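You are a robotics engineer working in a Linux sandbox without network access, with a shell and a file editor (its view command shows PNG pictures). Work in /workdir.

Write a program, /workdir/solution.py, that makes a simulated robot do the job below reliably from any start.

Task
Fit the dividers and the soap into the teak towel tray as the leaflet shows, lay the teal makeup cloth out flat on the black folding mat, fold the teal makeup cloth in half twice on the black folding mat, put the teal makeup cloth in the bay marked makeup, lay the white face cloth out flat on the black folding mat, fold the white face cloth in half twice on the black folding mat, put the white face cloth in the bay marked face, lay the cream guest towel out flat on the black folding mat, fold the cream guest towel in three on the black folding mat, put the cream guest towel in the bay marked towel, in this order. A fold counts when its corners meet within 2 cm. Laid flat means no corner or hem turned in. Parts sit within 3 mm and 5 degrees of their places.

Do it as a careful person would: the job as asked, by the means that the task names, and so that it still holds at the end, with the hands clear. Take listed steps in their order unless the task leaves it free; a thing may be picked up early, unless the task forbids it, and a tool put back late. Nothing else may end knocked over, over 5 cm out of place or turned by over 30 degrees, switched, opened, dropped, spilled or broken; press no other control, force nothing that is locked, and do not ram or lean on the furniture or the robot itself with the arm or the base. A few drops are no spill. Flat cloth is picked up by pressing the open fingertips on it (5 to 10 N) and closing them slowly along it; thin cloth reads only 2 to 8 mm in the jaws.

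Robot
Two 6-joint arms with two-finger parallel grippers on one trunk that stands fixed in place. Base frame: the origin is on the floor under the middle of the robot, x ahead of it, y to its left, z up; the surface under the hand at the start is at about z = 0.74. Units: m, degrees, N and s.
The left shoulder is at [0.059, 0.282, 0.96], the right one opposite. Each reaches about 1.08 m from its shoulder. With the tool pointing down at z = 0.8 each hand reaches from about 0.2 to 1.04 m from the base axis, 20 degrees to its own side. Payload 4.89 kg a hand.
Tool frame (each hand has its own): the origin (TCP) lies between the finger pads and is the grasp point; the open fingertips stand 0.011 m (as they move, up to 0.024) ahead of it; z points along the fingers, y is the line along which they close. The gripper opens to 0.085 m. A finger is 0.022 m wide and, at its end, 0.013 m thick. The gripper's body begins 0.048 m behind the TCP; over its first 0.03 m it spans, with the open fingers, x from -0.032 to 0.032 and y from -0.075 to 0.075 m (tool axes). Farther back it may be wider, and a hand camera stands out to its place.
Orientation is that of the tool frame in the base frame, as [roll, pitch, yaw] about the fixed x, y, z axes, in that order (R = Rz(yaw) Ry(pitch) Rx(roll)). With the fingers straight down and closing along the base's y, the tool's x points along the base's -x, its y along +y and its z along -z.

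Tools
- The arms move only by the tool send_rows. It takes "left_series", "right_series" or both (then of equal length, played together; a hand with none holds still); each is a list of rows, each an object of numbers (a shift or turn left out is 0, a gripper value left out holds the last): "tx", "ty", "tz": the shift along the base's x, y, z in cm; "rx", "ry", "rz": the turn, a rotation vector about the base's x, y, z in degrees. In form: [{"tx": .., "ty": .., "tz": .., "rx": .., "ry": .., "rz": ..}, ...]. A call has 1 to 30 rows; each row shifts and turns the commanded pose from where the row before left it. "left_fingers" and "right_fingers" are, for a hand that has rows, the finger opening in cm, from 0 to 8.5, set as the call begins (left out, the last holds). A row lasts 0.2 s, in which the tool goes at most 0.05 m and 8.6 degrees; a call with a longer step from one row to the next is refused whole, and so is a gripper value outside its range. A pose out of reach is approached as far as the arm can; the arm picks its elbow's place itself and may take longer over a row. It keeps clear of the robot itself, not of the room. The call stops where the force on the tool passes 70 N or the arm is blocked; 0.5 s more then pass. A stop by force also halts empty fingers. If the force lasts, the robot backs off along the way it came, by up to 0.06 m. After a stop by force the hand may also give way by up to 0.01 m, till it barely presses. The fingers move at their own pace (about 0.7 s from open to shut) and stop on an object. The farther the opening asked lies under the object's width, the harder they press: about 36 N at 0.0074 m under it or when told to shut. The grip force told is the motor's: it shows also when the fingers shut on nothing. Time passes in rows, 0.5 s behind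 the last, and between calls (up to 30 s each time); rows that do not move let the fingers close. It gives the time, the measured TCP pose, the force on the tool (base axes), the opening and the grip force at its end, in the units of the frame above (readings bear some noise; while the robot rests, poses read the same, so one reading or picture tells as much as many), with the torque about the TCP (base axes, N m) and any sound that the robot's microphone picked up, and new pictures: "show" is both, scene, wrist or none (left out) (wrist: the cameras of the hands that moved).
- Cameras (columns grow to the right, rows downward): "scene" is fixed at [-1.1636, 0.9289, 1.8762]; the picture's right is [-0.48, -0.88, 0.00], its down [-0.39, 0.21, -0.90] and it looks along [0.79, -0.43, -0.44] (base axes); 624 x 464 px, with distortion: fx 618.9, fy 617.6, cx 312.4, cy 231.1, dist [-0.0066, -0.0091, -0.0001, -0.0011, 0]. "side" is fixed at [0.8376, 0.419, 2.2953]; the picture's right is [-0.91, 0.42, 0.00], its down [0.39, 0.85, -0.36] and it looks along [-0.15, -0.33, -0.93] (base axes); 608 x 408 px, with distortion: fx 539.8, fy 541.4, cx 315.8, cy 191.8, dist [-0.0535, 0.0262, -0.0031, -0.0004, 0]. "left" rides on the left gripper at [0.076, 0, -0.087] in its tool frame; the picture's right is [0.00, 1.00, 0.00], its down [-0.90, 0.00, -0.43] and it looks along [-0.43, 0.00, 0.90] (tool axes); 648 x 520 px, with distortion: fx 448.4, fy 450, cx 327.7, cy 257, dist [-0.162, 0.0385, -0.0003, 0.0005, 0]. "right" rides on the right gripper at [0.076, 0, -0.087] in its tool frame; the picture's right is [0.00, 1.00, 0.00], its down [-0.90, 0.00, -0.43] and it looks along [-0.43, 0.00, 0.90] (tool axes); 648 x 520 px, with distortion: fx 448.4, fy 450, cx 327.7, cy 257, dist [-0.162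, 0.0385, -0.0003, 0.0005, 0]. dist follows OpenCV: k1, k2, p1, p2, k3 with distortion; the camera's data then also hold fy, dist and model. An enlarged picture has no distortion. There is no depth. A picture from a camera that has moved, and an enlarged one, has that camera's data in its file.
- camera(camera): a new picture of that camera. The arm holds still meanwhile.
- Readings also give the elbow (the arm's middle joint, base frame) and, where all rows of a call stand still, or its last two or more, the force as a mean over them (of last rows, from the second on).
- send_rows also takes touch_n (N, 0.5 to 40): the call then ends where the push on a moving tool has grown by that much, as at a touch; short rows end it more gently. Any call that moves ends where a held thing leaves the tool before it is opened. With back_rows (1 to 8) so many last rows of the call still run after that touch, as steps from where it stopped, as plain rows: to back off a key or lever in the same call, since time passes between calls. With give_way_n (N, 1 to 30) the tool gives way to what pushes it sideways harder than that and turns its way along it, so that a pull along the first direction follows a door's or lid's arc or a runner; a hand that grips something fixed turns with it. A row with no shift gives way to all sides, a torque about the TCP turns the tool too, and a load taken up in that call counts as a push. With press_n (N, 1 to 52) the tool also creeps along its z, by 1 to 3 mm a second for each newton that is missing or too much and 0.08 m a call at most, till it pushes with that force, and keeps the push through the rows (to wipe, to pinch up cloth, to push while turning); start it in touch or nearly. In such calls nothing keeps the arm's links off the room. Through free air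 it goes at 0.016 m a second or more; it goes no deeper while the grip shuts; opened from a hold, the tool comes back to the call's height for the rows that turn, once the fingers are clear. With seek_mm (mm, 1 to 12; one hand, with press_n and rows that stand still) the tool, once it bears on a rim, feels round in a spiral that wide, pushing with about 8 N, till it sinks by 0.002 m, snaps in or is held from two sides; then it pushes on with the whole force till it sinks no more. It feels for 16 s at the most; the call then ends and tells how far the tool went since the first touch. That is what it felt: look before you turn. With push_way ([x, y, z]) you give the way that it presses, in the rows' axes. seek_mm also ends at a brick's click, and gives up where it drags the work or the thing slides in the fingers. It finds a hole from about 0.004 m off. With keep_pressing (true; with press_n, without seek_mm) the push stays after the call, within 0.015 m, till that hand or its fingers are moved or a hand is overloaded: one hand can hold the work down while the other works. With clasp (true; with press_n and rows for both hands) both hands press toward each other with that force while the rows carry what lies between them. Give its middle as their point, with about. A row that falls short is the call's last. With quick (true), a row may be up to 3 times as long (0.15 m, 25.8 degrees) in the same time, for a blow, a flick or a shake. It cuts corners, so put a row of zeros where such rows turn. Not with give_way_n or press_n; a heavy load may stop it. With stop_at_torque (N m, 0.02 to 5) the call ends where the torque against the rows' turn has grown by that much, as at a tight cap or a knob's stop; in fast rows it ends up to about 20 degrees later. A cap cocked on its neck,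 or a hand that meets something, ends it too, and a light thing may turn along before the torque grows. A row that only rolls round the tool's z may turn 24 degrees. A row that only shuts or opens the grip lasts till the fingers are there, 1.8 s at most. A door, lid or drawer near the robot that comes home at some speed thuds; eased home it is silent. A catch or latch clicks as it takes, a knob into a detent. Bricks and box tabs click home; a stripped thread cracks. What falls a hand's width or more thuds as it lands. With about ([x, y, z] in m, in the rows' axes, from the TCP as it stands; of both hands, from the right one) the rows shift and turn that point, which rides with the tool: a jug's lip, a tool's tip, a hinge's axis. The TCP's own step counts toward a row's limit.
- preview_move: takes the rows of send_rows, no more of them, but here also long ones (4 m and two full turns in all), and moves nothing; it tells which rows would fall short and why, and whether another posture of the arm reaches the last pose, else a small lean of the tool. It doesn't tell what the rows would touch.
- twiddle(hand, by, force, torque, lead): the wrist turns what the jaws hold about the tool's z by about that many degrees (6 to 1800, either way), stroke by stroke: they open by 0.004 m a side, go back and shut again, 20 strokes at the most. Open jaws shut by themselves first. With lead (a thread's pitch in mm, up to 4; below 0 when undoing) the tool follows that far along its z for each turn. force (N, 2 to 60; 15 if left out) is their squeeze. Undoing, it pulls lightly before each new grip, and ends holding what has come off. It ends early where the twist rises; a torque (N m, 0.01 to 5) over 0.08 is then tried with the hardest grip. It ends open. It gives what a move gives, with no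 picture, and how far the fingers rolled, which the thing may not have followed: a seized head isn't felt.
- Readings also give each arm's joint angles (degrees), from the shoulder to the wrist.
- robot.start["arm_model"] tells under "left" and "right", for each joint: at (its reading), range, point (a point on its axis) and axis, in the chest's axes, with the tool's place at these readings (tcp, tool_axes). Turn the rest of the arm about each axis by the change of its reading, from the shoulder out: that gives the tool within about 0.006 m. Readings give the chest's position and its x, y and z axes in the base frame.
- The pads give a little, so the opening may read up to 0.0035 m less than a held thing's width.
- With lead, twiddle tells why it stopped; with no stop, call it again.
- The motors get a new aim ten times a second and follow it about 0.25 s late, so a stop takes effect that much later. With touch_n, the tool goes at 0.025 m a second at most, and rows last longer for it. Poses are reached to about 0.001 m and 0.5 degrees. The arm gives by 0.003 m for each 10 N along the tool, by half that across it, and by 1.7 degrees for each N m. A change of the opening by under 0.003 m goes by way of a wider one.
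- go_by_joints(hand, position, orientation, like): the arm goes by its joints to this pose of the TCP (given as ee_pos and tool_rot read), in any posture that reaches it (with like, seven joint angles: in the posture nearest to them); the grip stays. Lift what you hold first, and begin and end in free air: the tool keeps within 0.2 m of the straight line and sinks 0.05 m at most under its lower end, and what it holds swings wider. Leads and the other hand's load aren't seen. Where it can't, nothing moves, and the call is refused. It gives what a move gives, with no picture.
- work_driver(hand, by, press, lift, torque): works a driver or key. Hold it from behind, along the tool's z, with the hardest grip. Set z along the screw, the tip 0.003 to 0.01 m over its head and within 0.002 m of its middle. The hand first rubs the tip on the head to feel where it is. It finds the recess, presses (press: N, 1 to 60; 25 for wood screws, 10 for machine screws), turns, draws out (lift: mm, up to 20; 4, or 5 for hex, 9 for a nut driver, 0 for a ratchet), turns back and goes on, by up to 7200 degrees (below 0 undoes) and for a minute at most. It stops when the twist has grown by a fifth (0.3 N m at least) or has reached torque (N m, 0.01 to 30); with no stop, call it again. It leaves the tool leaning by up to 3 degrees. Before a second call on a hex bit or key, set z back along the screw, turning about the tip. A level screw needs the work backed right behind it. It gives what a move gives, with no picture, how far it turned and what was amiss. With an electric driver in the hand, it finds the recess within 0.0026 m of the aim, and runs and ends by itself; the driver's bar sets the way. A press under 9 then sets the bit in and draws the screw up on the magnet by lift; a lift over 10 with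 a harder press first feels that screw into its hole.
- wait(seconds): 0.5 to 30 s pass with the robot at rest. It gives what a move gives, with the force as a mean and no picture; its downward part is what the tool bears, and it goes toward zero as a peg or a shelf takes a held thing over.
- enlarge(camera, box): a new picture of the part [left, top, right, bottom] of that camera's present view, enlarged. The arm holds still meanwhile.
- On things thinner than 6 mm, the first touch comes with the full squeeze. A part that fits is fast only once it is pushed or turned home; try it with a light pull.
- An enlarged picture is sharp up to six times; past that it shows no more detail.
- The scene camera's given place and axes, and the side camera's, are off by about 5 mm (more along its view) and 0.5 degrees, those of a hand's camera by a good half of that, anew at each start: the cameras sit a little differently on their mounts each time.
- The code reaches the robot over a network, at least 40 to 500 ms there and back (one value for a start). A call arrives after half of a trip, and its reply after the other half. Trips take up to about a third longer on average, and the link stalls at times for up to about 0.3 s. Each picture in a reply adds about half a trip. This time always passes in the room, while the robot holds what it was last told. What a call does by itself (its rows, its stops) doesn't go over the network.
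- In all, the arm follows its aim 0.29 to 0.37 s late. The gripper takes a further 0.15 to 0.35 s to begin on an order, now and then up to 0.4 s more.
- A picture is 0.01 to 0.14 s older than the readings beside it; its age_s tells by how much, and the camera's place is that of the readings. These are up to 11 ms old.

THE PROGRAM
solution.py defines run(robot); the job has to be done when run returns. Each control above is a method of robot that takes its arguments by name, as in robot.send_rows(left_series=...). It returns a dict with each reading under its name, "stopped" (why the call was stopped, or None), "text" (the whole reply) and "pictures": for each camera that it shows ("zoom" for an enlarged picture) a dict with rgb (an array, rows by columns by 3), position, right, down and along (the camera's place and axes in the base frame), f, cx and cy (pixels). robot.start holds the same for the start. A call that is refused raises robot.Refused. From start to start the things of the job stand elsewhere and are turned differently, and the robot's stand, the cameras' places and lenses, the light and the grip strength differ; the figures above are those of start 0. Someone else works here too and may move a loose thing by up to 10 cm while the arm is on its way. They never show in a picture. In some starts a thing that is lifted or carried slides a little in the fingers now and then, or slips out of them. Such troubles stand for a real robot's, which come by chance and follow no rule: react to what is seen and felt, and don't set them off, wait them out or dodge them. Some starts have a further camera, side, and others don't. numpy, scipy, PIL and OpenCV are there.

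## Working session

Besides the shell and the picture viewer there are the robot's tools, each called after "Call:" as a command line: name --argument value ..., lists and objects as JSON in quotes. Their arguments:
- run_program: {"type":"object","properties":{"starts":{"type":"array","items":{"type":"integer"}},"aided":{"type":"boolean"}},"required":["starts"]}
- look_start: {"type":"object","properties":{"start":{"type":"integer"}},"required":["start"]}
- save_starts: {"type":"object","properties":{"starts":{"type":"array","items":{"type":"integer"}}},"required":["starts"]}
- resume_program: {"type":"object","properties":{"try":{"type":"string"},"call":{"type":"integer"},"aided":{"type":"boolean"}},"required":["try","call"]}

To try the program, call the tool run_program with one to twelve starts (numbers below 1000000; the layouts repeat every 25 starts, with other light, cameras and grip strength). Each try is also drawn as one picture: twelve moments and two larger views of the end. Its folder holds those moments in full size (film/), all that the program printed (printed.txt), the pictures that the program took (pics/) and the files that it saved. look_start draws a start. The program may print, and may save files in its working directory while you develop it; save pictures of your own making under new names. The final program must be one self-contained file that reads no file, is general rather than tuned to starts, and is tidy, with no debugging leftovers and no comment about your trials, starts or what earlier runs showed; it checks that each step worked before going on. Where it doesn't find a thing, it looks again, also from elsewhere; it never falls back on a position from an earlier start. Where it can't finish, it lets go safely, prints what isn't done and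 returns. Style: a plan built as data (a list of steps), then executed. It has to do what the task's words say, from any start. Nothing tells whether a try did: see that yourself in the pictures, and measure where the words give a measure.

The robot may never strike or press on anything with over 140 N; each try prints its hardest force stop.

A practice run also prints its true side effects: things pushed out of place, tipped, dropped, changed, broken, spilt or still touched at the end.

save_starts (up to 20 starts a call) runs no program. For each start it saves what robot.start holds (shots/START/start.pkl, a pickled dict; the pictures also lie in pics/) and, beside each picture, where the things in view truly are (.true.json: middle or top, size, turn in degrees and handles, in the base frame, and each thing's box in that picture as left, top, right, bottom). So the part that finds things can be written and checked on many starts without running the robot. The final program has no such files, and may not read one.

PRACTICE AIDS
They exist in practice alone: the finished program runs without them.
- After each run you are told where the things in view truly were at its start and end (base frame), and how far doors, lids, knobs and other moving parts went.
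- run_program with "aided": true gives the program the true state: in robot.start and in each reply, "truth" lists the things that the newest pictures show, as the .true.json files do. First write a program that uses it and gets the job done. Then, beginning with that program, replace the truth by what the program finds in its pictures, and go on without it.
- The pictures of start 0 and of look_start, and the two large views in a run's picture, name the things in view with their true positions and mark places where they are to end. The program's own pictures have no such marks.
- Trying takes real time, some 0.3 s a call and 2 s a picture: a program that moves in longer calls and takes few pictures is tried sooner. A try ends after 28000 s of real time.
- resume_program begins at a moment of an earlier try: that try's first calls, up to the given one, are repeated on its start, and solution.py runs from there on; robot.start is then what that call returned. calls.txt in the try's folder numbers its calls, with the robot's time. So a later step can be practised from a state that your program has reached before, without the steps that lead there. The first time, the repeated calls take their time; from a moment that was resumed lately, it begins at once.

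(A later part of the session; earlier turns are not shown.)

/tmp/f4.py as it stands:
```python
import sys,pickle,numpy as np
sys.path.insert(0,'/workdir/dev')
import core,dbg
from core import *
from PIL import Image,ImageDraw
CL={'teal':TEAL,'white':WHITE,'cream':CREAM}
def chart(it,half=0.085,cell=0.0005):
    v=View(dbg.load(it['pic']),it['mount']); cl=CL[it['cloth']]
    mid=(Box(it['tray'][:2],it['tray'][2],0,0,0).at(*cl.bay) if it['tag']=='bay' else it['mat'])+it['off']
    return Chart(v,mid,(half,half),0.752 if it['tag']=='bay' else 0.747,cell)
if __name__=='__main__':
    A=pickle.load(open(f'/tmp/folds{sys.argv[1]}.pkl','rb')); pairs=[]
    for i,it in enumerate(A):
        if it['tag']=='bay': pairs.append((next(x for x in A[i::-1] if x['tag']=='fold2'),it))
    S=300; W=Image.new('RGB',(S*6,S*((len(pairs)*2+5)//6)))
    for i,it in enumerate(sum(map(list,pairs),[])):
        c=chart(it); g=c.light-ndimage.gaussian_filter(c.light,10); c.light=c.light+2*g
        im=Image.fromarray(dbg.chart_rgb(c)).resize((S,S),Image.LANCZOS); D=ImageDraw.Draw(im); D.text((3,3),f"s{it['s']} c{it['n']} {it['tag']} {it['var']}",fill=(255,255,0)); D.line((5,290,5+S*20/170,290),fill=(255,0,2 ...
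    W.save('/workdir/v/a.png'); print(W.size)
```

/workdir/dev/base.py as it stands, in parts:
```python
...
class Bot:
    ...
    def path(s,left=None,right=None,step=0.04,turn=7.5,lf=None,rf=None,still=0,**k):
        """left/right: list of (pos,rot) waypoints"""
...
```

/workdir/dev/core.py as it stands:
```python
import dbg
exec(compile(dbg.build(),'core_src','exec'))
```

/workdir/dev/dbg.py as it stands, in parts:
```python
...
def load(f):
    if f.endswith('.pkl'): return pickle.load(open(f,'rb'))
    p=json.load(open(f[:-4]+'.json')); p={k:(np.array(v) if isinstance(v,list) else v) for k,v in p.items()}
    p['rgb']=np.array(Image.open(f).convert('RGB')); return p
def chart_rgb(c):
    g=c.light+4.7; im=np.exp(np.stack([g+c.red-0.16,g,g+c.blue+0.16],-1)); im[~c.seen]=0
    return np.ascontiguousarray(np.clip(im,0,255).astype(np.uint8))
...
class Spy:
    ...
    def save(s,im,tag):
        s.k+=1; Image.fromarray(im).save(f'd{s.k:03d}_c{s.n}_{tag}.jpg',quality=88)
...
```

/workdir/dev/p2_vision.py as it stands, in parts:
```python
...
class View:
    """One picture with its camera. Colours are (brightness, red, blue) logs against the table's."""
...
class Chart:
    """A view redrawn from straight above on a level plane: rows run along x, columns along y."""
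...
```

View /workdir/v/a.png

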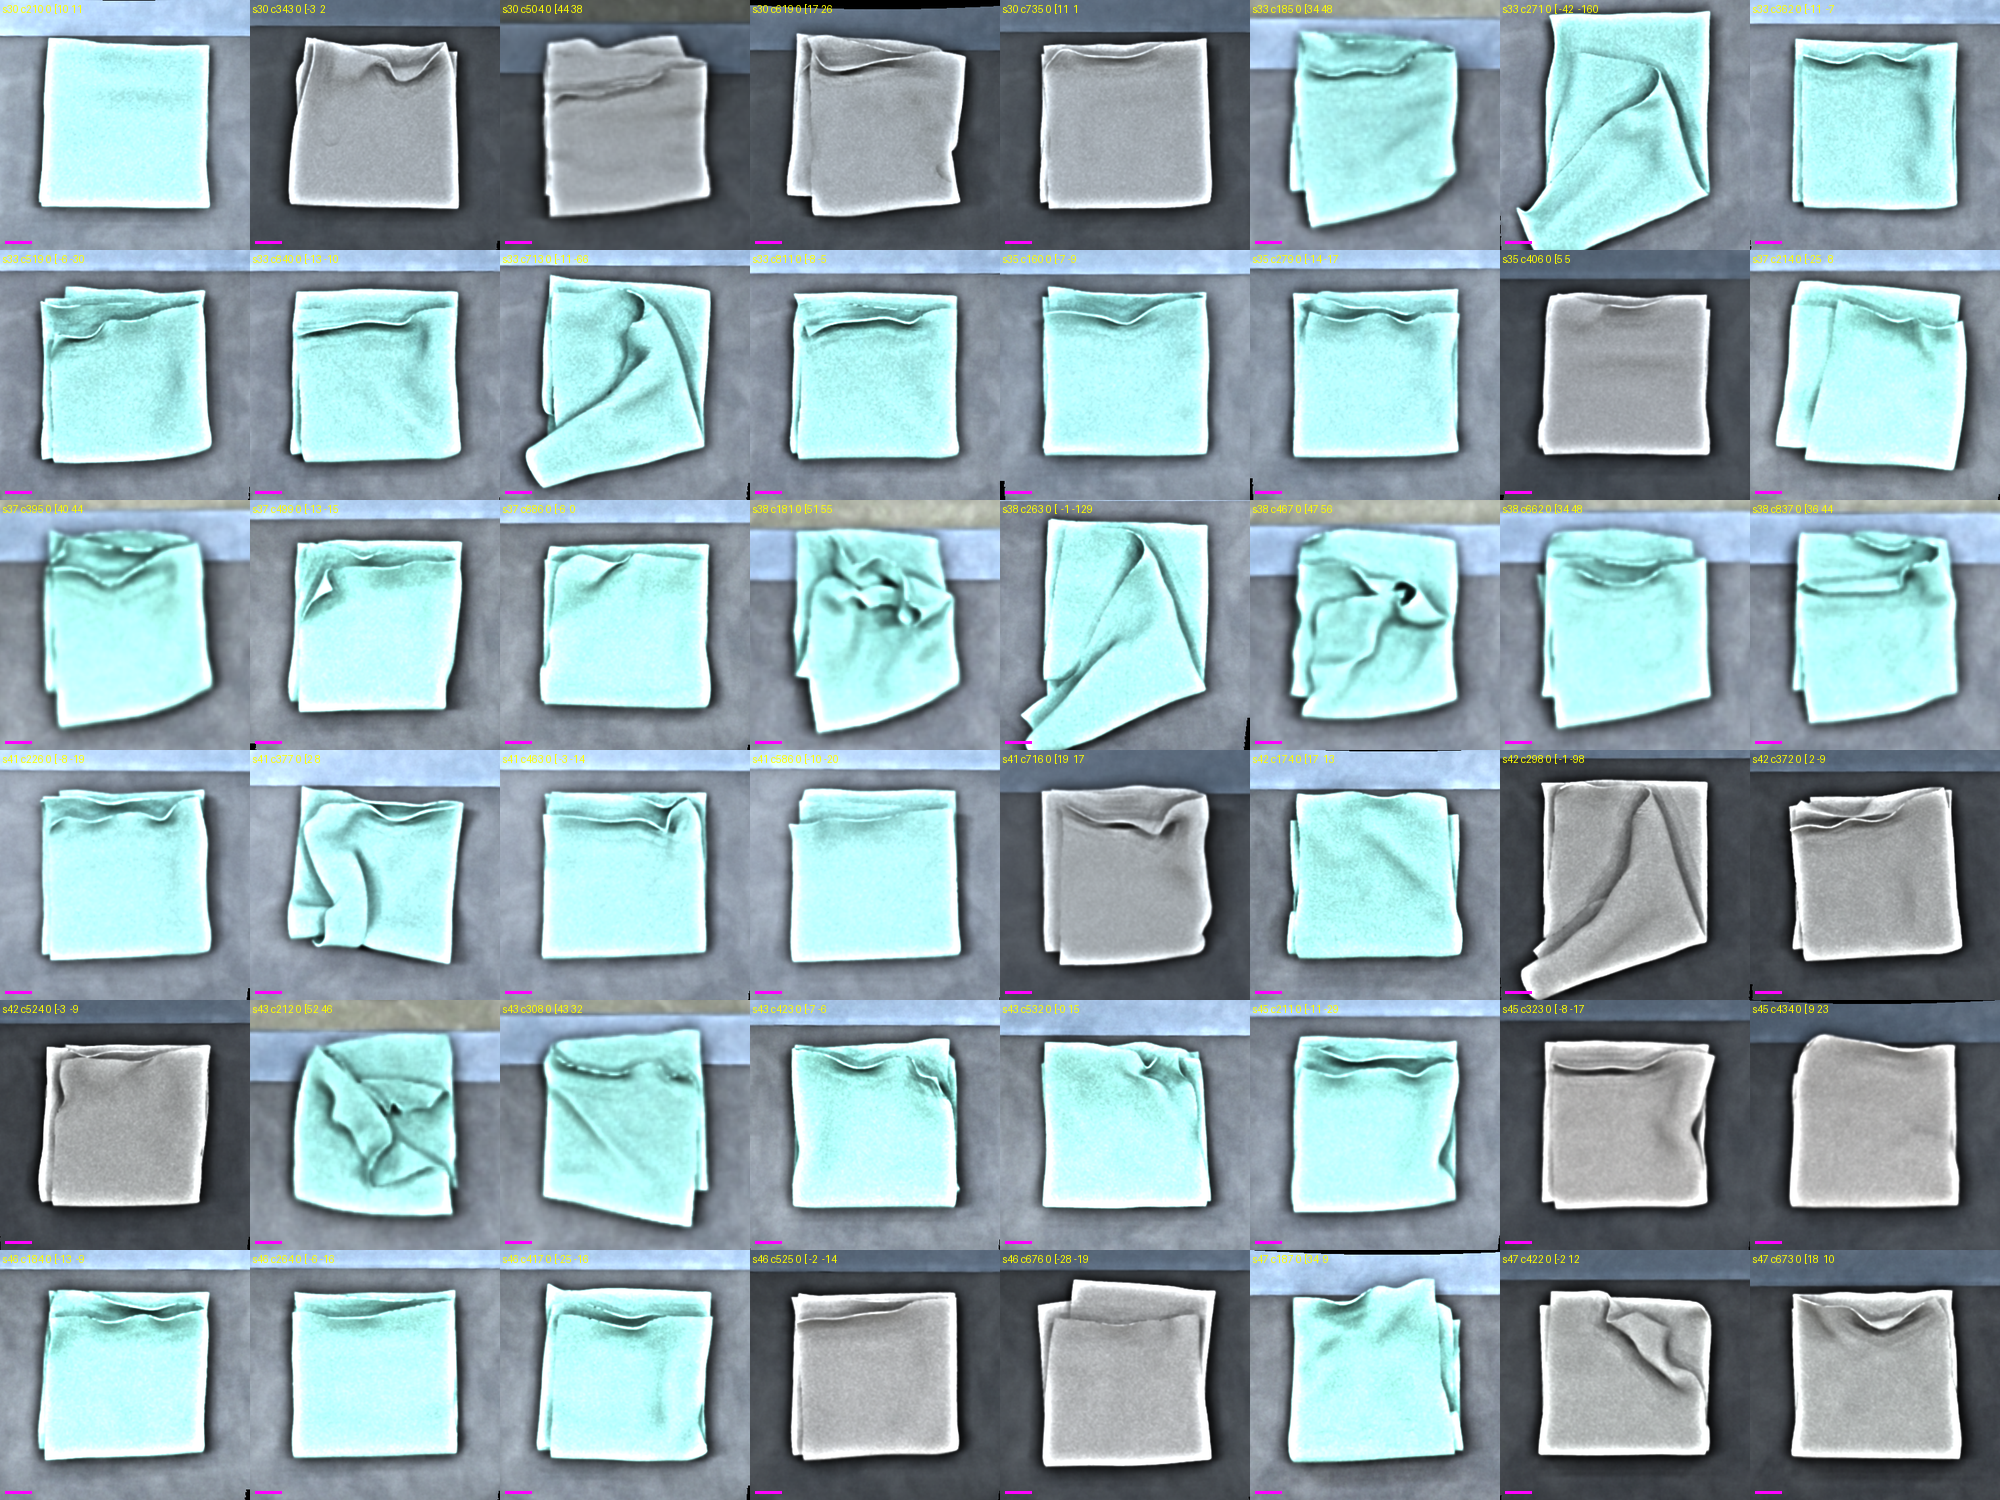

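```bash
cd /workdir; sed -n 3,6p dev/driver022.txt | cut -c1-400; grep -n -A16 "def fold_again" dev/old_p5g.txt | cut -c1-170; grep -n -A8 "def brush_out" dev/old_p5g.txt | cut -c1-170; cat > /tmp/h2.py <<'EOF'
import sys,glob,re,numpy as np
S=lambda d:int(d.split('start')[-1].split('_')[0])
for d in sorted(glob.glob(f'/workdir/runs/{sys.argv[1]}_*'),key=S):
    L=open(d+'/log.txt').read().split('\n'); var=''
    for i,l in enumerate(L):
        if l.startswith('# CLOTH'): cur=l.split()[2][0]
        if l.startswith('# VAR') and 'gentle' not in l: var=','.join(re.findall(r': ([\d.]+)',l)).replace('0.0','')
        if l.startswith('# again'):
            lean=[float(x) for x in re.findall(r'-?\d+\.?\d*(?:e-?\d+)?',l.split('array')[1])]
            out=[]; j=i+1
            while j<len(L) and not L[j].startswith(('# OVER','# FOLDED','# P')):
                m=re.search(r'([LR]) \[([-\d.,]+)\] \[([-\d,]+)\] F\[([-\d.,]+)\] w([\d.]+) g([-\d.]+)',L[j])
                if m: out.append((L[j],m[1],eval(m[2]),eval(m[4]),float(m[5]),float(m[6])))
                j+=1
            k=[n for n,o in enumerate(out) if re.search(r"fingers': (np.float64\()?5.0\b",o[0])]
            if not k: continue
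            k=k[-1]; sc=[o for o in out[:k] if 'press_n' in o[0]]
            print(S(d),cur,out[k][0].split()[0],var,out[k][1],f'lean{np.hypot(*lean[1:3]):.0f}',' '.join(f'{o[4]*1000:.0f}/{o[5]:.0f}' for o in sc[2:]),f'| held {out[k-1][4]*1000:.1f} F{out[k-1][3][0]:.0f},{out[k-1][3][2]:.0f} brushF{out[k+1][3][0]:.0f},{out[k+1][3][2]:.0f}',re.sub(r'\.\d*','',L[j].split(']')[0][2:])[:26])
EOF
python /tmp/h2.py 024; echo; python /tmp/h2.py 022
```

```text
STARTS=[0,1,2,3,4,6,7,9,11,14,15,19]
VAR=[dict(FOLD_SCOOP=0.052,FOLD_BRUSH=0.009,FOLD_SKEW=0.0),
     dict(FOLD_SCOOP=0.044,FOLD_BRUSH=0.009,FOLD_SKEW=0.0),
     dict(FOLD_SCOOP=0.052,FOLD_BRUSH=0.007,FOLD_SKEW=0.0025),
505:    def fold_again(self, cloth):
506-        """Scoops up both layers of the far end and lays them on the near end."""
507-        sheet, hand = self.seen_halved(cloth), self.better_hand
508-        f, depth, yaw = -sheet.x, scoop_depth(FOLD_SCOOP), heading(sheet.x) - 90 * SIDE[hand]
509-        far, near = (np.mean([sheet.blob.exit(sheet.middle + s * 0.048 * sheet.y, d) for s in (1, -1)], 0) for d in (-f, f))
510-        start, end = far + depth * f, near - depth * f
511-        rise = 0.45 * np.linalg.norm(end - start)
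512-        arc = [leaned(hand, pose(start + t * (end - start), MAT + z, yaw), way(yaw))
513-               for t, z in ((0, 0), (0.15, 0.72 * rise), (0.48, 1.05 * rise), (0.8, 0.72 * rise), (1, 0.016))]
514-        note("again", [q[3:] for q in arc])
515-        self.pinch({hand: arc[0]}, FOLD_SCOOP, f, 2.5, 3)
516-        self.arms.go({hand: arc[1:]}, speed=0.1)
517-        self.brush_out(f, FOLD_BRUSH)
518-        self.places[cloth] = (sheet.middle + near) / 2
519-        snap(None, "fold2")
520-        return f"sides {millimetres(self.seen_folded(cloth).sides)}"
521-
296:    def brush_out(self, forward, height, opening=0.05):
297-        """Lets go of a hem and strokes it forward with the rear fingertips, so that it unrolls."""
298-        low = {h: np.r_[q[:2], MAT + height + edge_drop(q) - drawn_back(opening), q[3:]] for h, q in self.arms.aim.items()}
299-        hands = self.release(opening)
300-        self.arms.go({h: [low[h], leaned(h, shifted(low[h], (opening + 0.015) * forward))] for h in hands}, speed=0.06)
301-        self.rise(hands)
302-
303-    def lay_crease(self, route, forward):
304-        """Pinches up a crease, takes it along a route of four legs and draws the fingers off it."""
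30 t 206  R lean0 24/0 12/2 9/15 | held 3.4 F-0,1 brushF-0,-0 OVER 0 [10 11
30 w 339  R lean0 24/1 11/2 4/21 | held 3.7 F-0,3 brushF1,0 OVER 0 [-3  2
30 w 498  R lean0 23/0 11/1 7/14 | held 3.3 F1,0 brushF1,-0 OVER 0 [44 38
30 w 615  R lean0 24/0 12/4 7/20 | held 4.8 F-1,1 brushF0,-1 OVER 0 [17 26
30 w 731  R lean0 24/1 11/2 8/14 | held 6.7 F-0,-0 brushF-0,0 OVER 0 [11  1
33 t 179  R lean0 24/0 11/0 4/12 | held 3.5 F0,-0 brushF-0,1 OVER 0 [34 48
33 t 267  R lean0 24/0 12/9 10/38 | held 9.5 F-0,0 brushF-0,-0 OVER 0 [ -42  -160
33 t 358  R lean0 25/1 11/2 4/38 | held 2.5 F-0,0 brushF1,1 OVER 0 [-11  -7
33 t 515  R lean0 25/0 10/1 4/12 | held 3.5 F1,0 brushF0,0 OVER 0 [ -6 -30
33 t 636  R lean0 24/0 11/2 3/13 | held 2.9 F0,-1 brushF0,-0 OVER 0 [-13 -10
33 t 709  R lean0 25/1 25/0 11/38 | held 9.9 F0,0 brushF1,-0 OVER 0 [-11 -66
33 t 807  R lean0 25/1 10/4 6/23 | held 4.0 F-0,1 brushF1,-0 OVER 0 [-8 -5 
35 t 156  R lean0 23/0 10/16 4/9 | held 3.1 F0,0 brushF-0,-0 OVER 0 [-7 -9
35 t 275  R lean0 21/0 10/3 4/31 | held 3.9 F-0,2 brushF1,-0 OVER 0 [-14 -17
35 w 402  R lean0 24/0 10/0 4/31 | held 3.2 F-1,1 brushF0,-1 OVER 0 [5 5
37 t 210  R lean0 24/0 11/5 3/24 | held 3.2 F0,3 brushF-1,1 OVER 0 [-25   8
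37 t 389  R lean0 22/0 10/1 4/24 | held 3.7 F0,0 brushF-0,-0 OVER 0 [40 44
37 t 495  R lean0 24/1 10/2 3/9 | held 3.9 F0,0 brushF0,-0 OVER 0 [-13 -15
37 t 682  R lean0 23/1 9/2 3/24 | held 2.8 F0,1 brushF0,1 OVER 0 [-6  0
38 t 175  R lean0 22/0 10/5 3/27 | held 3.2 F0,1 brushF0,-0 OVER 0 [51 55
38 t 259  R lean0 24/1 13/12 12/27 | held 11.5 F1,0 brushF0,-1 OVER 0 [  -1 -129
38 t 461  R lean0 24/1 10/1 3/27 | held 3.3 F-0,2 brushF0,0 OVER 0 [47 56
38 t 656  R lean0 21/1 11/6 5/27 | held 4.9 F-0,0 brushF0,-0 OVER 0 [34 48
38 t 831  R lean0 23/0 10/3 7/18 | held 2.9 F0,1 brushF0,-0 OVER 0 [36 44
41 t 222  R lean0 22/0 10/0 4/24 | held 3.6 F-0,1 brushF-1,1 OVER 0 [ -8 -19
41 t 373  R lean0 23/1 11/0 4/24 | held 3.6 F-1,4 brushF1,1 OVER 0 [2 8
41 t 459  R lean0 22/0 10/2 4/24 | held 3.7 F0,0 brushF-1,0 OVER 0 [ -3 -14
41 t 582  R lean0 21/1 13/8 11/24 | held 11.1 F0,0 brushF-1,0 OVER 0 [-10 -20
41 w 712  R lean0 28/0 11/4 4/24 | held 4.4 F-0,-1 brushF0,0 OVER 0 [19  17
42 t 170  R lean0 23/0 12/5 6/14 | held 3.1 F0,0 brushF-0,0 OVER 0 [17  13
42 w 294  R lean0 24/1 13/9 12/25 | held 11.9 F0,-0 brushF-0,0 OVER 0 [ -1 -98
42 w 368  R lean0 23/0 10/4 6/17 | held 6.8 F1,-0 brushF-0,1 OVER 0 [ 2 -9
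42 w 520  R lean0 25/0 10/1 3/24 | held 3.1 F-1,2 brushF1,-0 OVER 0 [-3  -9
43 t 206  L lean0 26/1 12/1 4/16 | held 3.2 F-1,0 brushF0,-0 OVER 0 [52 46
43 t 302  L lean0 24/1 10/0 4/12 | held 2.9 F-0,0 brushF-0,0 OVER 0 [43 32
43 t 419  L lean0 24/1 11/1 4/10 | held 2.8 F0,1 brushF0,0 OVER 0 [-7 -6
43 t 528  L lean0 25/1 10/0 5/14 | held 3.4 F1,0 brushF0,1 OVER 0 [-0 15
45 t 207  R lean0 26/1 8/3 8/3 | held 3.7 F1,0 brushF0,-1 OVER 0 [-11 -29
45 w 319  R lean0 23/0 11/1 6/14 | held 3.4 F-0,1 brushF-1,0 OVER 0 [ -8 -17
45 w 430  R lean0 23/1 11/4 6/14 | held 3.1 F-0,-1 brushF0,-0 OVER 0 [ 9 23
46 t 180  R lean0 22/0 9/4 9/4 | held 3.7 F0,-0 brushF1,0 OVER 0 [-13  -9
46 t 260  R lean0 24/0 10/6 4/11 | held 3.5 F0,-0 brushF-0,-0 OVER 0 [ -6 -16
46 t 413  R lean0 23/1 11/8 7/24 | held 4.2 F0,2 brushF-1,1 OVER 0 [-25 -16
46 w 521  R lean0 23/1 10/4 4/12 | held 3.2 F0,0 brushF-0,0 OVER 0 [ -2  -14
46 w 672  R lean0 24/0 8/2 4/21 | held 3.3 F-1,-0 brushF0,1 OVER 0 [-28 -19
47 t 183  L lean0 23/1 11/1 3/20 | held 3.4 F1,3 brushF0,-0 OVER 0 [34  9
47 w 418  L lean0 22/1 11/0 3/20 | held 3.4 F-0,2 brushF1,-0 OVER 0 [-2 12
47 w 669  L lean0 24/0 12/2 6/7 | held 3.1 F0,0 brushF0,1 OVER 0 [18  10

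0 t 253 52,09, R lean0 24/1 12/5 4/10 | held 3.6 F-0,1 brushF0,-0 FOLDED [117 125  139 127
0 t 358 44,09, R lean0 21/2 8/3 3/24 | held 2.4 F-0,0 brushF0,0 FOLDED [137 125  117 135
1 t 275 44,09, L lean0 22/1 11/3 3/10 | held 2.9 F-0,2 brushF0,-0 FOLDED [118 123  142  131
1 t 396 52,07,025 L lean0 24/0 12/6 9/31 | held 8.3 F-0,0 brushF0,0 FOLDED [130 125 114 124
1 t 533 46,06,025 L lean0 22/3 10/1 2/35 | held 2.1 F-0,1 brushF-0,1 FOLDED [127 123 130 126
1 t 639 52,09, L lean0 25/1 10/0 3/35 | held 2.6 F-1,3 brushF0,1 FOLDED [124 122 128 130
2 t 233 52,07,025 R lean0 24/1 10/1 4/34 | held 3.5 F0,0 brushF0,1 FOLDED [130 121 130 130
2 w 389 46,06,025 R lean0 22/2 10/3 3/34 | held 3.3 F-1,0 brushF-0,0 FOLDED [128 120 140 127
2 w 473 52,09, R lean0 24/0 12/2 4/34 | held 4.0 F0,0 brushF0,1 FOLDED [125  125 133 126
2 w 629 44,09, R lean0 22/1 12/6 9/35 | held 4.1 F-1,4 brushF1,-0 FOLDED [125  120 126 125
3 t 182 46,06,025 L lean0 22/1 11/0 3/29 | held 3.1 F0,5 brushF-0,0 FOLDED [127  119 132 135
3 t 328 52,09, L lean0 24/0 10/0 4/29 | held 2.6 F0,1 brushF0,0 FOLDED [133 127 128  126
3 t 561 52,07,025 L lean0 24/0 12/4 6/23 | held 4.9 F-0,0 brushF0,-0 FOLDED [130 123 123 129
4 t 163 52,09, R lean0 24/0 15/0 3/38 | held 3.2 F1,0 brushF-0,0 FOLDED [139 120 143 130
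4 t 266 44,09, R lean0 20/1 11/2 7/26 | held 7.4 F1,0 brushF-0,-2 FOLDED [124 123 128 124 
4 t 427 52,07,025 R lean0 23/0 9/2 3/38 | held 2.9 F0,5 brushF0,1 FOLDED [128 125 128 127 
4 w 520 46,06,025 R lean0 22/1 12/5 3/39 | held 3.3 F1,2 brushF-1,1 FOLDED [127 124 132 129
6 t 269 44,09, L lean0 21/1 11/0 2/28 | held 2.5 F0,0 brushF0,1 FOLDED [132 123 121 127
6 t 463 46,06,025 L lean0 22/0 11/2 3/28 | held 3.1 F-1,3 brushF1,1 FOLDED [125 118 133  129 
6 t 594 52,09, L lean0 24/1 13/6 11/28 | held 10.3 F0,1 brushF0,0 FOLDED [121 123  124  129
7 t 159 52,07,025 R lean0 25/1 12/5 6/18 | held 4.0 F0,2 brushF-0,-0 FOLDED [122 125 132 127 
7 w 304 46,06,025 R lean0 24/1 12/5 3/40 | held 2.9 F-0,2 brushF-0,-1 FOLDED [129 117 141 132
7 w 432 52,09, R lean0 25/2 9/1 3/24 | held 3.1 F-1,1 brushF-0,0 FOLDED [121 118 132 131
9 t 167 46,06,025 L lean0 20/0 11/1 3/40 | held 2.5 F1,-1 brushF-1,1 FOLDED [128 114   147 134
9 t 399 44,09, L lean0 21/1 11/1 2/10 | held 2.3 F0,1 brushF-1,-0 FOLDED [128 129  123 124
9 t 575 52,07,025 L lean0 24/0 10/3 4/13 | held 3.2 F0,-0 brushF0,2 FOLDED [133 121 127 129
9 w 665 46,06,025 L lean0 23/1 10/1 3/40 | held 2.7 F-0,0 brushF0,0 FOLDED [138  123 124 128 
11 t 213 52,09, R lean0 24/0 10/0 3/29 | held 3.1 F-0,-0 brushF0,-0 FOLDED [128 125 130  126  
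11 t 345 44,09, R lean0 22/0 13/7 11/27 | held 11.0 F-0,-0 brushF1,-0 FOLDED [106 130 212 140
11 t 531 46,06,025 R lean0 23/0 10/0 4/10 | held 2.9 F0,0 brushF-0,-0 FOLDED [129 121  142 128
11 t 690 52,09, R lean0 24/0 11/3 4/28 | held 3.8 F-0,-1 brushF0,-0 FOLDED [121  132 139  120
14 t 238 44,09, R lean0 22/0 13/8 11/30 | held 10.8 F-0,1 brushF-0,-0 FOLDED [116 124 181 136
14 t 424 46,06,025 R lean0 22/1 9/1 3/31 | held 3.1 F1,1 brushF-0,0 FOLDED [126 124 134 129
15 t 207 52,07,025 R lean0 22/0 10/1 3/15 | held 3.0 F-0,0 brushF-0,0 FOLDED [126 128 131 123
15 w 313 46,06,025 R lean0 23/1 8/1 3/26 | held 2.5 F1,-0 brushF0,2 FOLDED [146 130  88 129
15 w 477 52,09, R lean0 22/0 12/10 4/27 | held 3.6 F0,1 brushF0,-0 FOLDED [134 122 123 129
15 w 588 44,09, R lean0 22/1 11/9 2/44 | held 2.3 F-1,4 brushF-1,0 FOLDED [127 123 137 124
15 w 700 52,07,025 R lean0 23/0 11/4 8/40 | held 3.2 F1,-0 brushF0,0 FOLDED [127 122 125 130
19 t 218 46,06,025 L lean0 23/2 11/2 4/10 | held 2.6 F1,-1 brushF1,1 FOLDED [158  81 146 149 
19 t 417 52,09, L lean0 24/0 11/5 6/28 | held 3.0 F-0,1 brushF-0,1 FOLDED [126 131 128 125
```

```bash
cd /workdir; cat > /tmp/h3.py <<'EOF'
import sys,pickle,re,numpy as np
sys.path[:0]=['/workdir/dev','/tmp']
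import core,dbg
from core import *
from PIL import Image,ImageDraw
A=pickle.load(open(f'/tmp/folds{sys.argv[1]}.pkl','rb'))
want=[tuple(map(int,a.split(':'))) for a in sys.argv[2:]]
w,h=250,400; n=len(want); W=Image.new('RGB',(w*8,h*((2*n+7)//8))); k=0
for s,c in want:
    i=next(i for i,it in enumerate(A) if (it['s'],it['n'])==(s,c)); once=next(x for x in A[i::-1] if x['kind']=='ONCE')
    for it in (once,A[i]):
        v=View(dbg.load(it['pic']),it['mount']); ch=Chart(v,once['mat']+once['off']-(0.02,0),(0.16,0.1),0.747,0.0005)
        g=ch.light-ndimage.gaussian_filter(ch.light,10); ch.light=ch.light+2*g+(0.1 if it['cloth']=='teal' else -0.1)
        im=Image.fromarray(dbg.chart_rgb(ch)).resize((w,h),Image.LANCZOS); D=ImageDraw.Draw(im); D.text((3,3),f"s{it['s']} c{it['n']}",fill=(255,0,0)); W.paste(im,(k%8*w,k//8*h)); k+=1
W.save('/workdir/v/a.png'); print(W.size)
EOF
python /tmp/h3.py 024 30:504 33:185 37:395 38:181 38:467 38:662 38:837 43:212 43:308 33:271 38:263 42:298; sed -n '/^170 /,/^186 /p' runs/024_start38/log.txt | cut -c1-190 | sed 's/np.float64//g'
```

```text
(2000, 1200)
170 t=343.4 (3) 3 {'right_fingers': (3.83), 'press_n': 7} R [0.7394,-0.0008,0.7666] [178,0,-89] F[5.1,-0.7,8.3] w0.0374 g2.0 
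171 t=345.3 (5) 3 {'right_fingers': (2.47), 'press_n': 7} R [0.7308,-0.0008,0.7683] [178,0,-89] F[0.8,-1.7,8.6] w0.0215 g0.3 
172 t=346.6 (4) 3 {'right_fingers': (1.1), 'press_n': 7} R [0.7254,-0.0008,0.7687] [178,0,-89] F[4.1,-0.2,8.4] w0.01 g4.9 
173 t=348.6 (6) 4 {'right_fingers': 0, 'press_n': 7} R [0.7249,-0.0006,0.7688] [178,0,-89] F[3.6,1.5,5.1] w0.0032 g27.2 
# closed [('right', 0.0032, 27.2)]
# pinched 0.052 [('right', 0.0032, 27.2, 2)]
174 t=351.7 (10) 12  R [0.5771,-0.0059,0.7807] [180,0,-89] F[0.3,0.4,1.3] w0.0032 g26.7 
175 t=353.3 (4) 1 {'right_fingers': 5.0} R [0.5778,-0.0058,0.78] [180,0,-89] F[-0.5,0.8,0.1] w0.0501 g0.1 
176 t=355.4 (6) 7  R [0.5142,-0.0064,0.7712] [180,0,-89] F[0.5,1.0,-0.3] w0.0501 g0.0 
177 t=356.6 (3) 2  R [0.5146,-0.0064,0.8408] [-180,0,-89] F[-0.2,0.2,0.1] w0.0501 g0.0 
178 t=360.3 (2) 11 {'left_fingers': 8.5} L [0.6316,-0.0034,0.9378] [-180,-14,-180] F[0.3,-0.8,0.3] w0.0854 g0.0 R [0.4456,-0.4402,1.0434] [180,0,-120] F[-0.3,-0.2,-0.5] w0.0501 g0.0 
179 camera {'camera': 'left'}
180 t=363.9 (3) 7 {'left_fingers': 8.5} L [0.5661,0.0132,1.2377] [-177,-11,180] F[0.0,0.4,0.0] w0.0854 g0.0 R [0.4455,-0.4402,1.0435] [180,0,-120] F[-0.7,0.4,0.2] w0.0501 g0.0 
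181 camera {'camera': 'left'}
# OVER 0 [51.569 55.737] [122.206 113.736 165.698 127.447] [-109.985   13.449]
# P 364 s, failed: fold the teal makeup cloth in half again: its ends are 52, 56 mm apart and its sides 122, 114, 166, 127 mm
182 t=365.8 (1) 1 {'left_fingers': 8.5, 'right_fingers': 6.51} L [0.5659,0.0124,1.2376] [-177,-11,180] F[-0.3,0.4,0.0] w0.0854 g0.0 R [0.4455,-0.4403,1.0435] [180,0,-120] F[0.2,-0.8,0.1] w0.
183 t=366.8 (1) 1  L [0.5659,0.0123,1.2376] [-177,-11,180] F[-0.1,0.0,0.3] w0.0854 g0.1 
184 t=367.7 (1) 1  R [0.4455,-0.4403,1.0435] [180,0,-120] F[-1.3,0.4,-0.3] w0.0654 g0.0 
# CLOTH teal makeup cloth
185 t=369.1 (1) 3 {'left_fingers': 8.5} L [0.5884,-0.0094,1.1362] [-180,-15,180] F[0.0,0.0,0.2] w0.0854 g0.1 R [0.4455,-0.4403,1.0435] [180,0,-120] F[0.3,0.3,-0.3] w0.0654 g0.0 
186 camera {'camera': 'left'}
```

View /workdir/v/a.png

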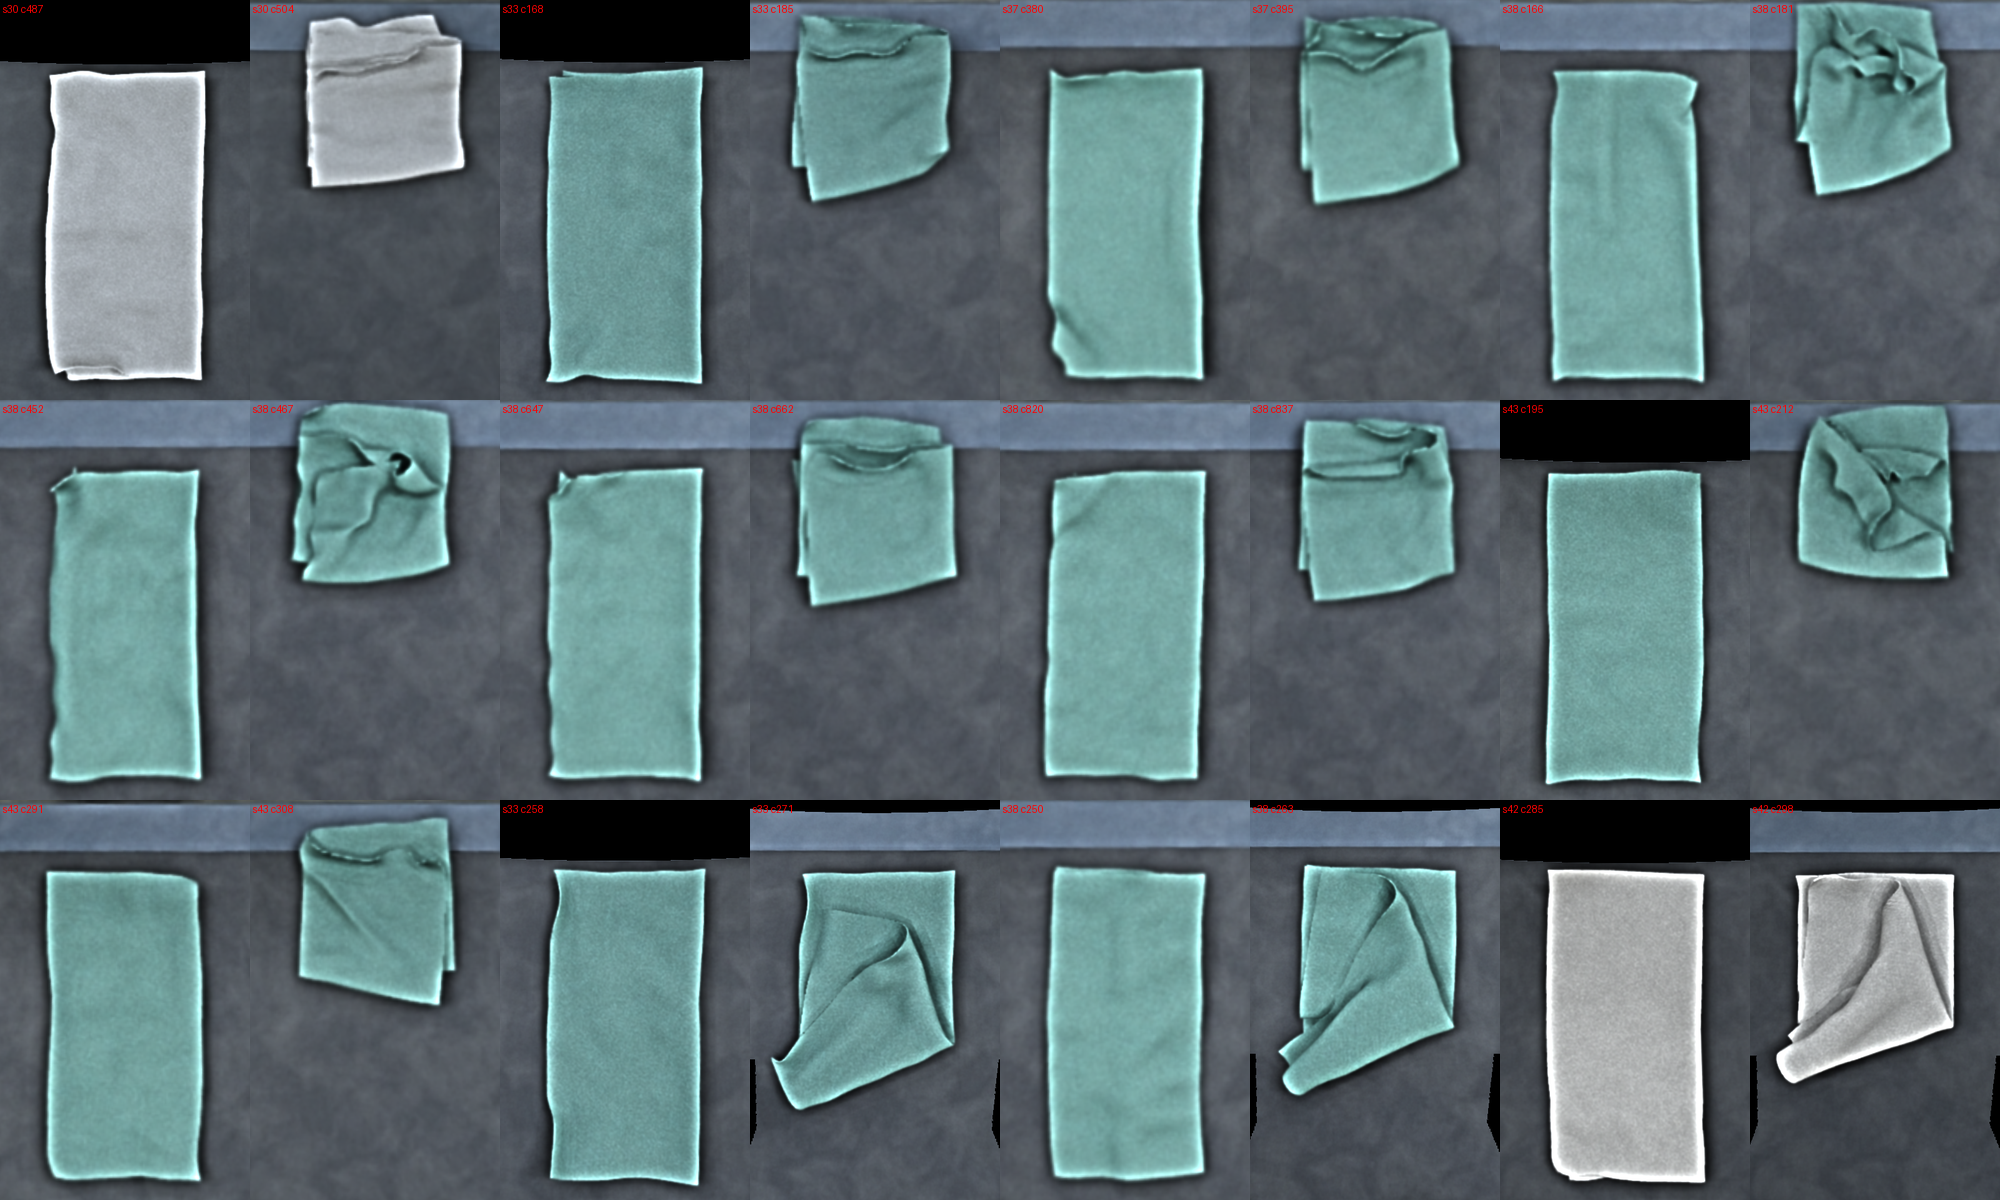

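```bash
cd /workdir; cat > /tmp/h4.py <<'EOF'
import sys,pickle,re,numpy as np
sys.path[:0]=['/workdir/dev','/tmp']
import core,dbg
from core import *
from PIL import Image,ImageDraw
from f4 import chart
A=pickle.load(open(f'/tmp/folds{sys.argv[1]}.pkl','rb')); rows=[]
for i,it in enumerate(A):
    if it['kind']=='BAY' and it['cloth']!='cream': rows.append([next(x for x in A[i::-1] if x['tag']=='pick'),it])
S=250; W=Image.new('RGB',(S*8,S*((len(rows)*2+7)//8)))
for i,it in enumerate(sum(rows,[])):
    c=chart(it); g=c.light-ndimage.gaussian_filter(c.light,10); c.light=c.light+2*g
    im=Image.fromarray(dbg.chart_rgb(c)).resize((S,S),Image.LANCZOS); D=ImageDraw.Draw(im); D.text((3,3),f"s{it['s']} c{it['n']} {it['tag']} {it['var']}",fill=(255,255,0)); D.line((5,S-8,5+S*20/170,S-8),fill=(255,0,255),width=3); W.paste(im,(i%8*S,i//8*S))
W.save('/workdir/v/a.png'); print(W.size)
EOF
python /tmp/h4.py 024; for d in runs/024_*; do grep -E "^# (VAR|pinched 0.058|BAY|P .*put the)" $d/log.txt | sed -E 's/([0-9]{2})\.[0-9]+/\1/g; s/# //' | cut -c1-95 | sed "s/^/${d##*start} /" | grep -v "done:"; done | sed -E "s/ +/ /g" | cut -c1-100
```

```text
(2000, 1000)
30 VAR {'gentle': 3}
30 pinched 0.058 [('right', 0.0076, 15, 3)]
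30 BAY [119 123 117 124] [2.227 1.317 1.662 2.168] [0.973 3.136 0.958 2.381] 0.012 [7.754 1.534]
30 VAR {'gentle': 3}
30 pinched 0.058 [('right', 0.0099, 6.9, 3)]
30 BAY [113 124 114 122] [1.551 6.971 1.935 2.849] [2.996 0.177 1.395 5.378] 0.0 [11 4.33 ]
33 VAR {'gentle': 3}
33 P 1168 s, failed: put the teal makeup cloth in its bay: folded, its sides are 125, 124, 129, 12
35 VAR {'gentle': 1}
35 pinched 0.058 [('right', 0.0071, 23, 3)]
35 BAY [108 124 132 120] [0.891 1.132 3.414 1.491] [2.914 2.052 9.105 5.732] 0.012 [-8.402 -0.637]
35 VAR {'gentle': 3}
35 pinched 0.058 [('right', 0.0068, 19, 3)]
35 BAY [122 126 121 123] [4.176 9.921 1.617 2.234] [1.549 4.174 6.546 1.263] 0.00894427190999916 [
35 VAR {'gentle': 3}
35 pinched 0.058 [('right', 0.0089, 16, 3)]
35 BAY [241 110 224 118] [ 3.505 4.44 11 1.602] [ 6.403 7.384 4.024 12 ] 0.01 [ 3.641 -6.304
37 VAR {'gentle': 3}
37 pinched 0.058 [('right', 0.0076, 11, 3)]
37 BAY [117 118 126 124] [2.654 1.218 2.684 2.418] [0.925 1.578 4.721 2.14 ] 0.016 [9.989 1.339
41 VAR {'gentle': 1}
41 pinched 0.058 [('right', 0.013, 24, 3)]
41 BAY [106 123 115 123] [1.612 2.528 1.901 1.811] [2.495 3.427 2.335 1.266] 0.011180339887498949 
42 VAR {'gentle': 3}
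42 pinched 0.058 [('right', 0.0119, 14, 3)]
42 BAY [121 123 112 123 ] [1.123 2.131 3.151 4.032] [2.274 4.694 3.868 1.399] 0.011 [4.705 5.781]
42 VAR {'gentle': 3}
42 pinched 0.058 [('right', 0.0044, 9.6, 3)]
42 P 1197 s, failed: put the white face cloth in its bay: stopped in row 7 (right hand): the held 
42 VAR {'gentle': 1}
42 P 1209 s, failed: put the white face cloth in its bay: folded, its sides are 122, 124, 128, 122
43 VAR {'gentle': 3}
43 P 1227 s, failed: put the teal makeup cloth in its bay: folded, its sides are 124, 124, 128, 12
45 VAR {'gentle': 3}
45 pinched 0.058 [('right', 0.0074, 7.5, 3)]
45 BAY [105 126 111 117] [1.84 1.574 1.807 4.813] [0.678 2.392 5.98 3.304] 0.0160312195418814 [
45 VAR {'gentle': 3}
45 pinched 0.058 [('right', 0.0093, 7.5, 3)]
45 BAY [114 119 119 122] [1.682 9.683 0.047 3.868] [1.961 1.151 7.529 2.558] 0.01 [2.23 1.662]
45 VAR {'gentle': 1}
45 pinched 0.058 [('right', 0.0072, 5.5, 3)]
45 BAY [237 116 243 116] [3.2 2.925 2.207 3.485] [2.803 1.677 4.784 9.286] 0.01 [-4.836 3.128]
46 VAR {'gentle': 3}
46 pinched 0.058 [('right', 0.0105, 22, 3)]
46 BAY [104 124 112 127] [ 9.619 1.08 17 4.186] [ 6.758 8.302 11 0.616] 0.020615528128088305 
46 P 611 s, failed: put the teal makeup cloth in its bay: in its bay, its sides are 104, 124, 112,
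46 VAR {'gentle': 1}
46 pinched 0.058 [('right', 0.0066, 10, 3)]
46 BAY [110 124 110 118 ] [ 1.402 11 2.772 3.037] [0.856 6.292 9.411 2.151] 0.012 [-3.752 4.
46 VAR {'gentle': 3}
46 pinched 0.058 [('right', 0.0089, 6.9, 3)]
46 P 1214 s, failed: put the white face cloth in its bay: stopped in row 8 (right hand): the held 
46 VAR {'gentle': 3}
46 P 1228 s, failed: put the white face cloth in its bay: folded, its sides are 85, 130, 81, 127 m
46 VAR {'gentle': 1}
46 pinched 0.058 [('right', 0.0052, 21, 3)]
46 BAY [118 125 103 119] [1.089 8.117 0.987 7.874] [1.149 1.469 3.123 4.114] 0.013000000000000001 
47 VAR {'gentle': 1}
47 pinched 0.058 [('right', 0.0144, 19, 3)]
47 BAY [113 117 107 127] [4.336 3.967 2.275 3.804] [3.362 0.686 1.432 1.712] 0.006 [ 0.708 -2.554]
```

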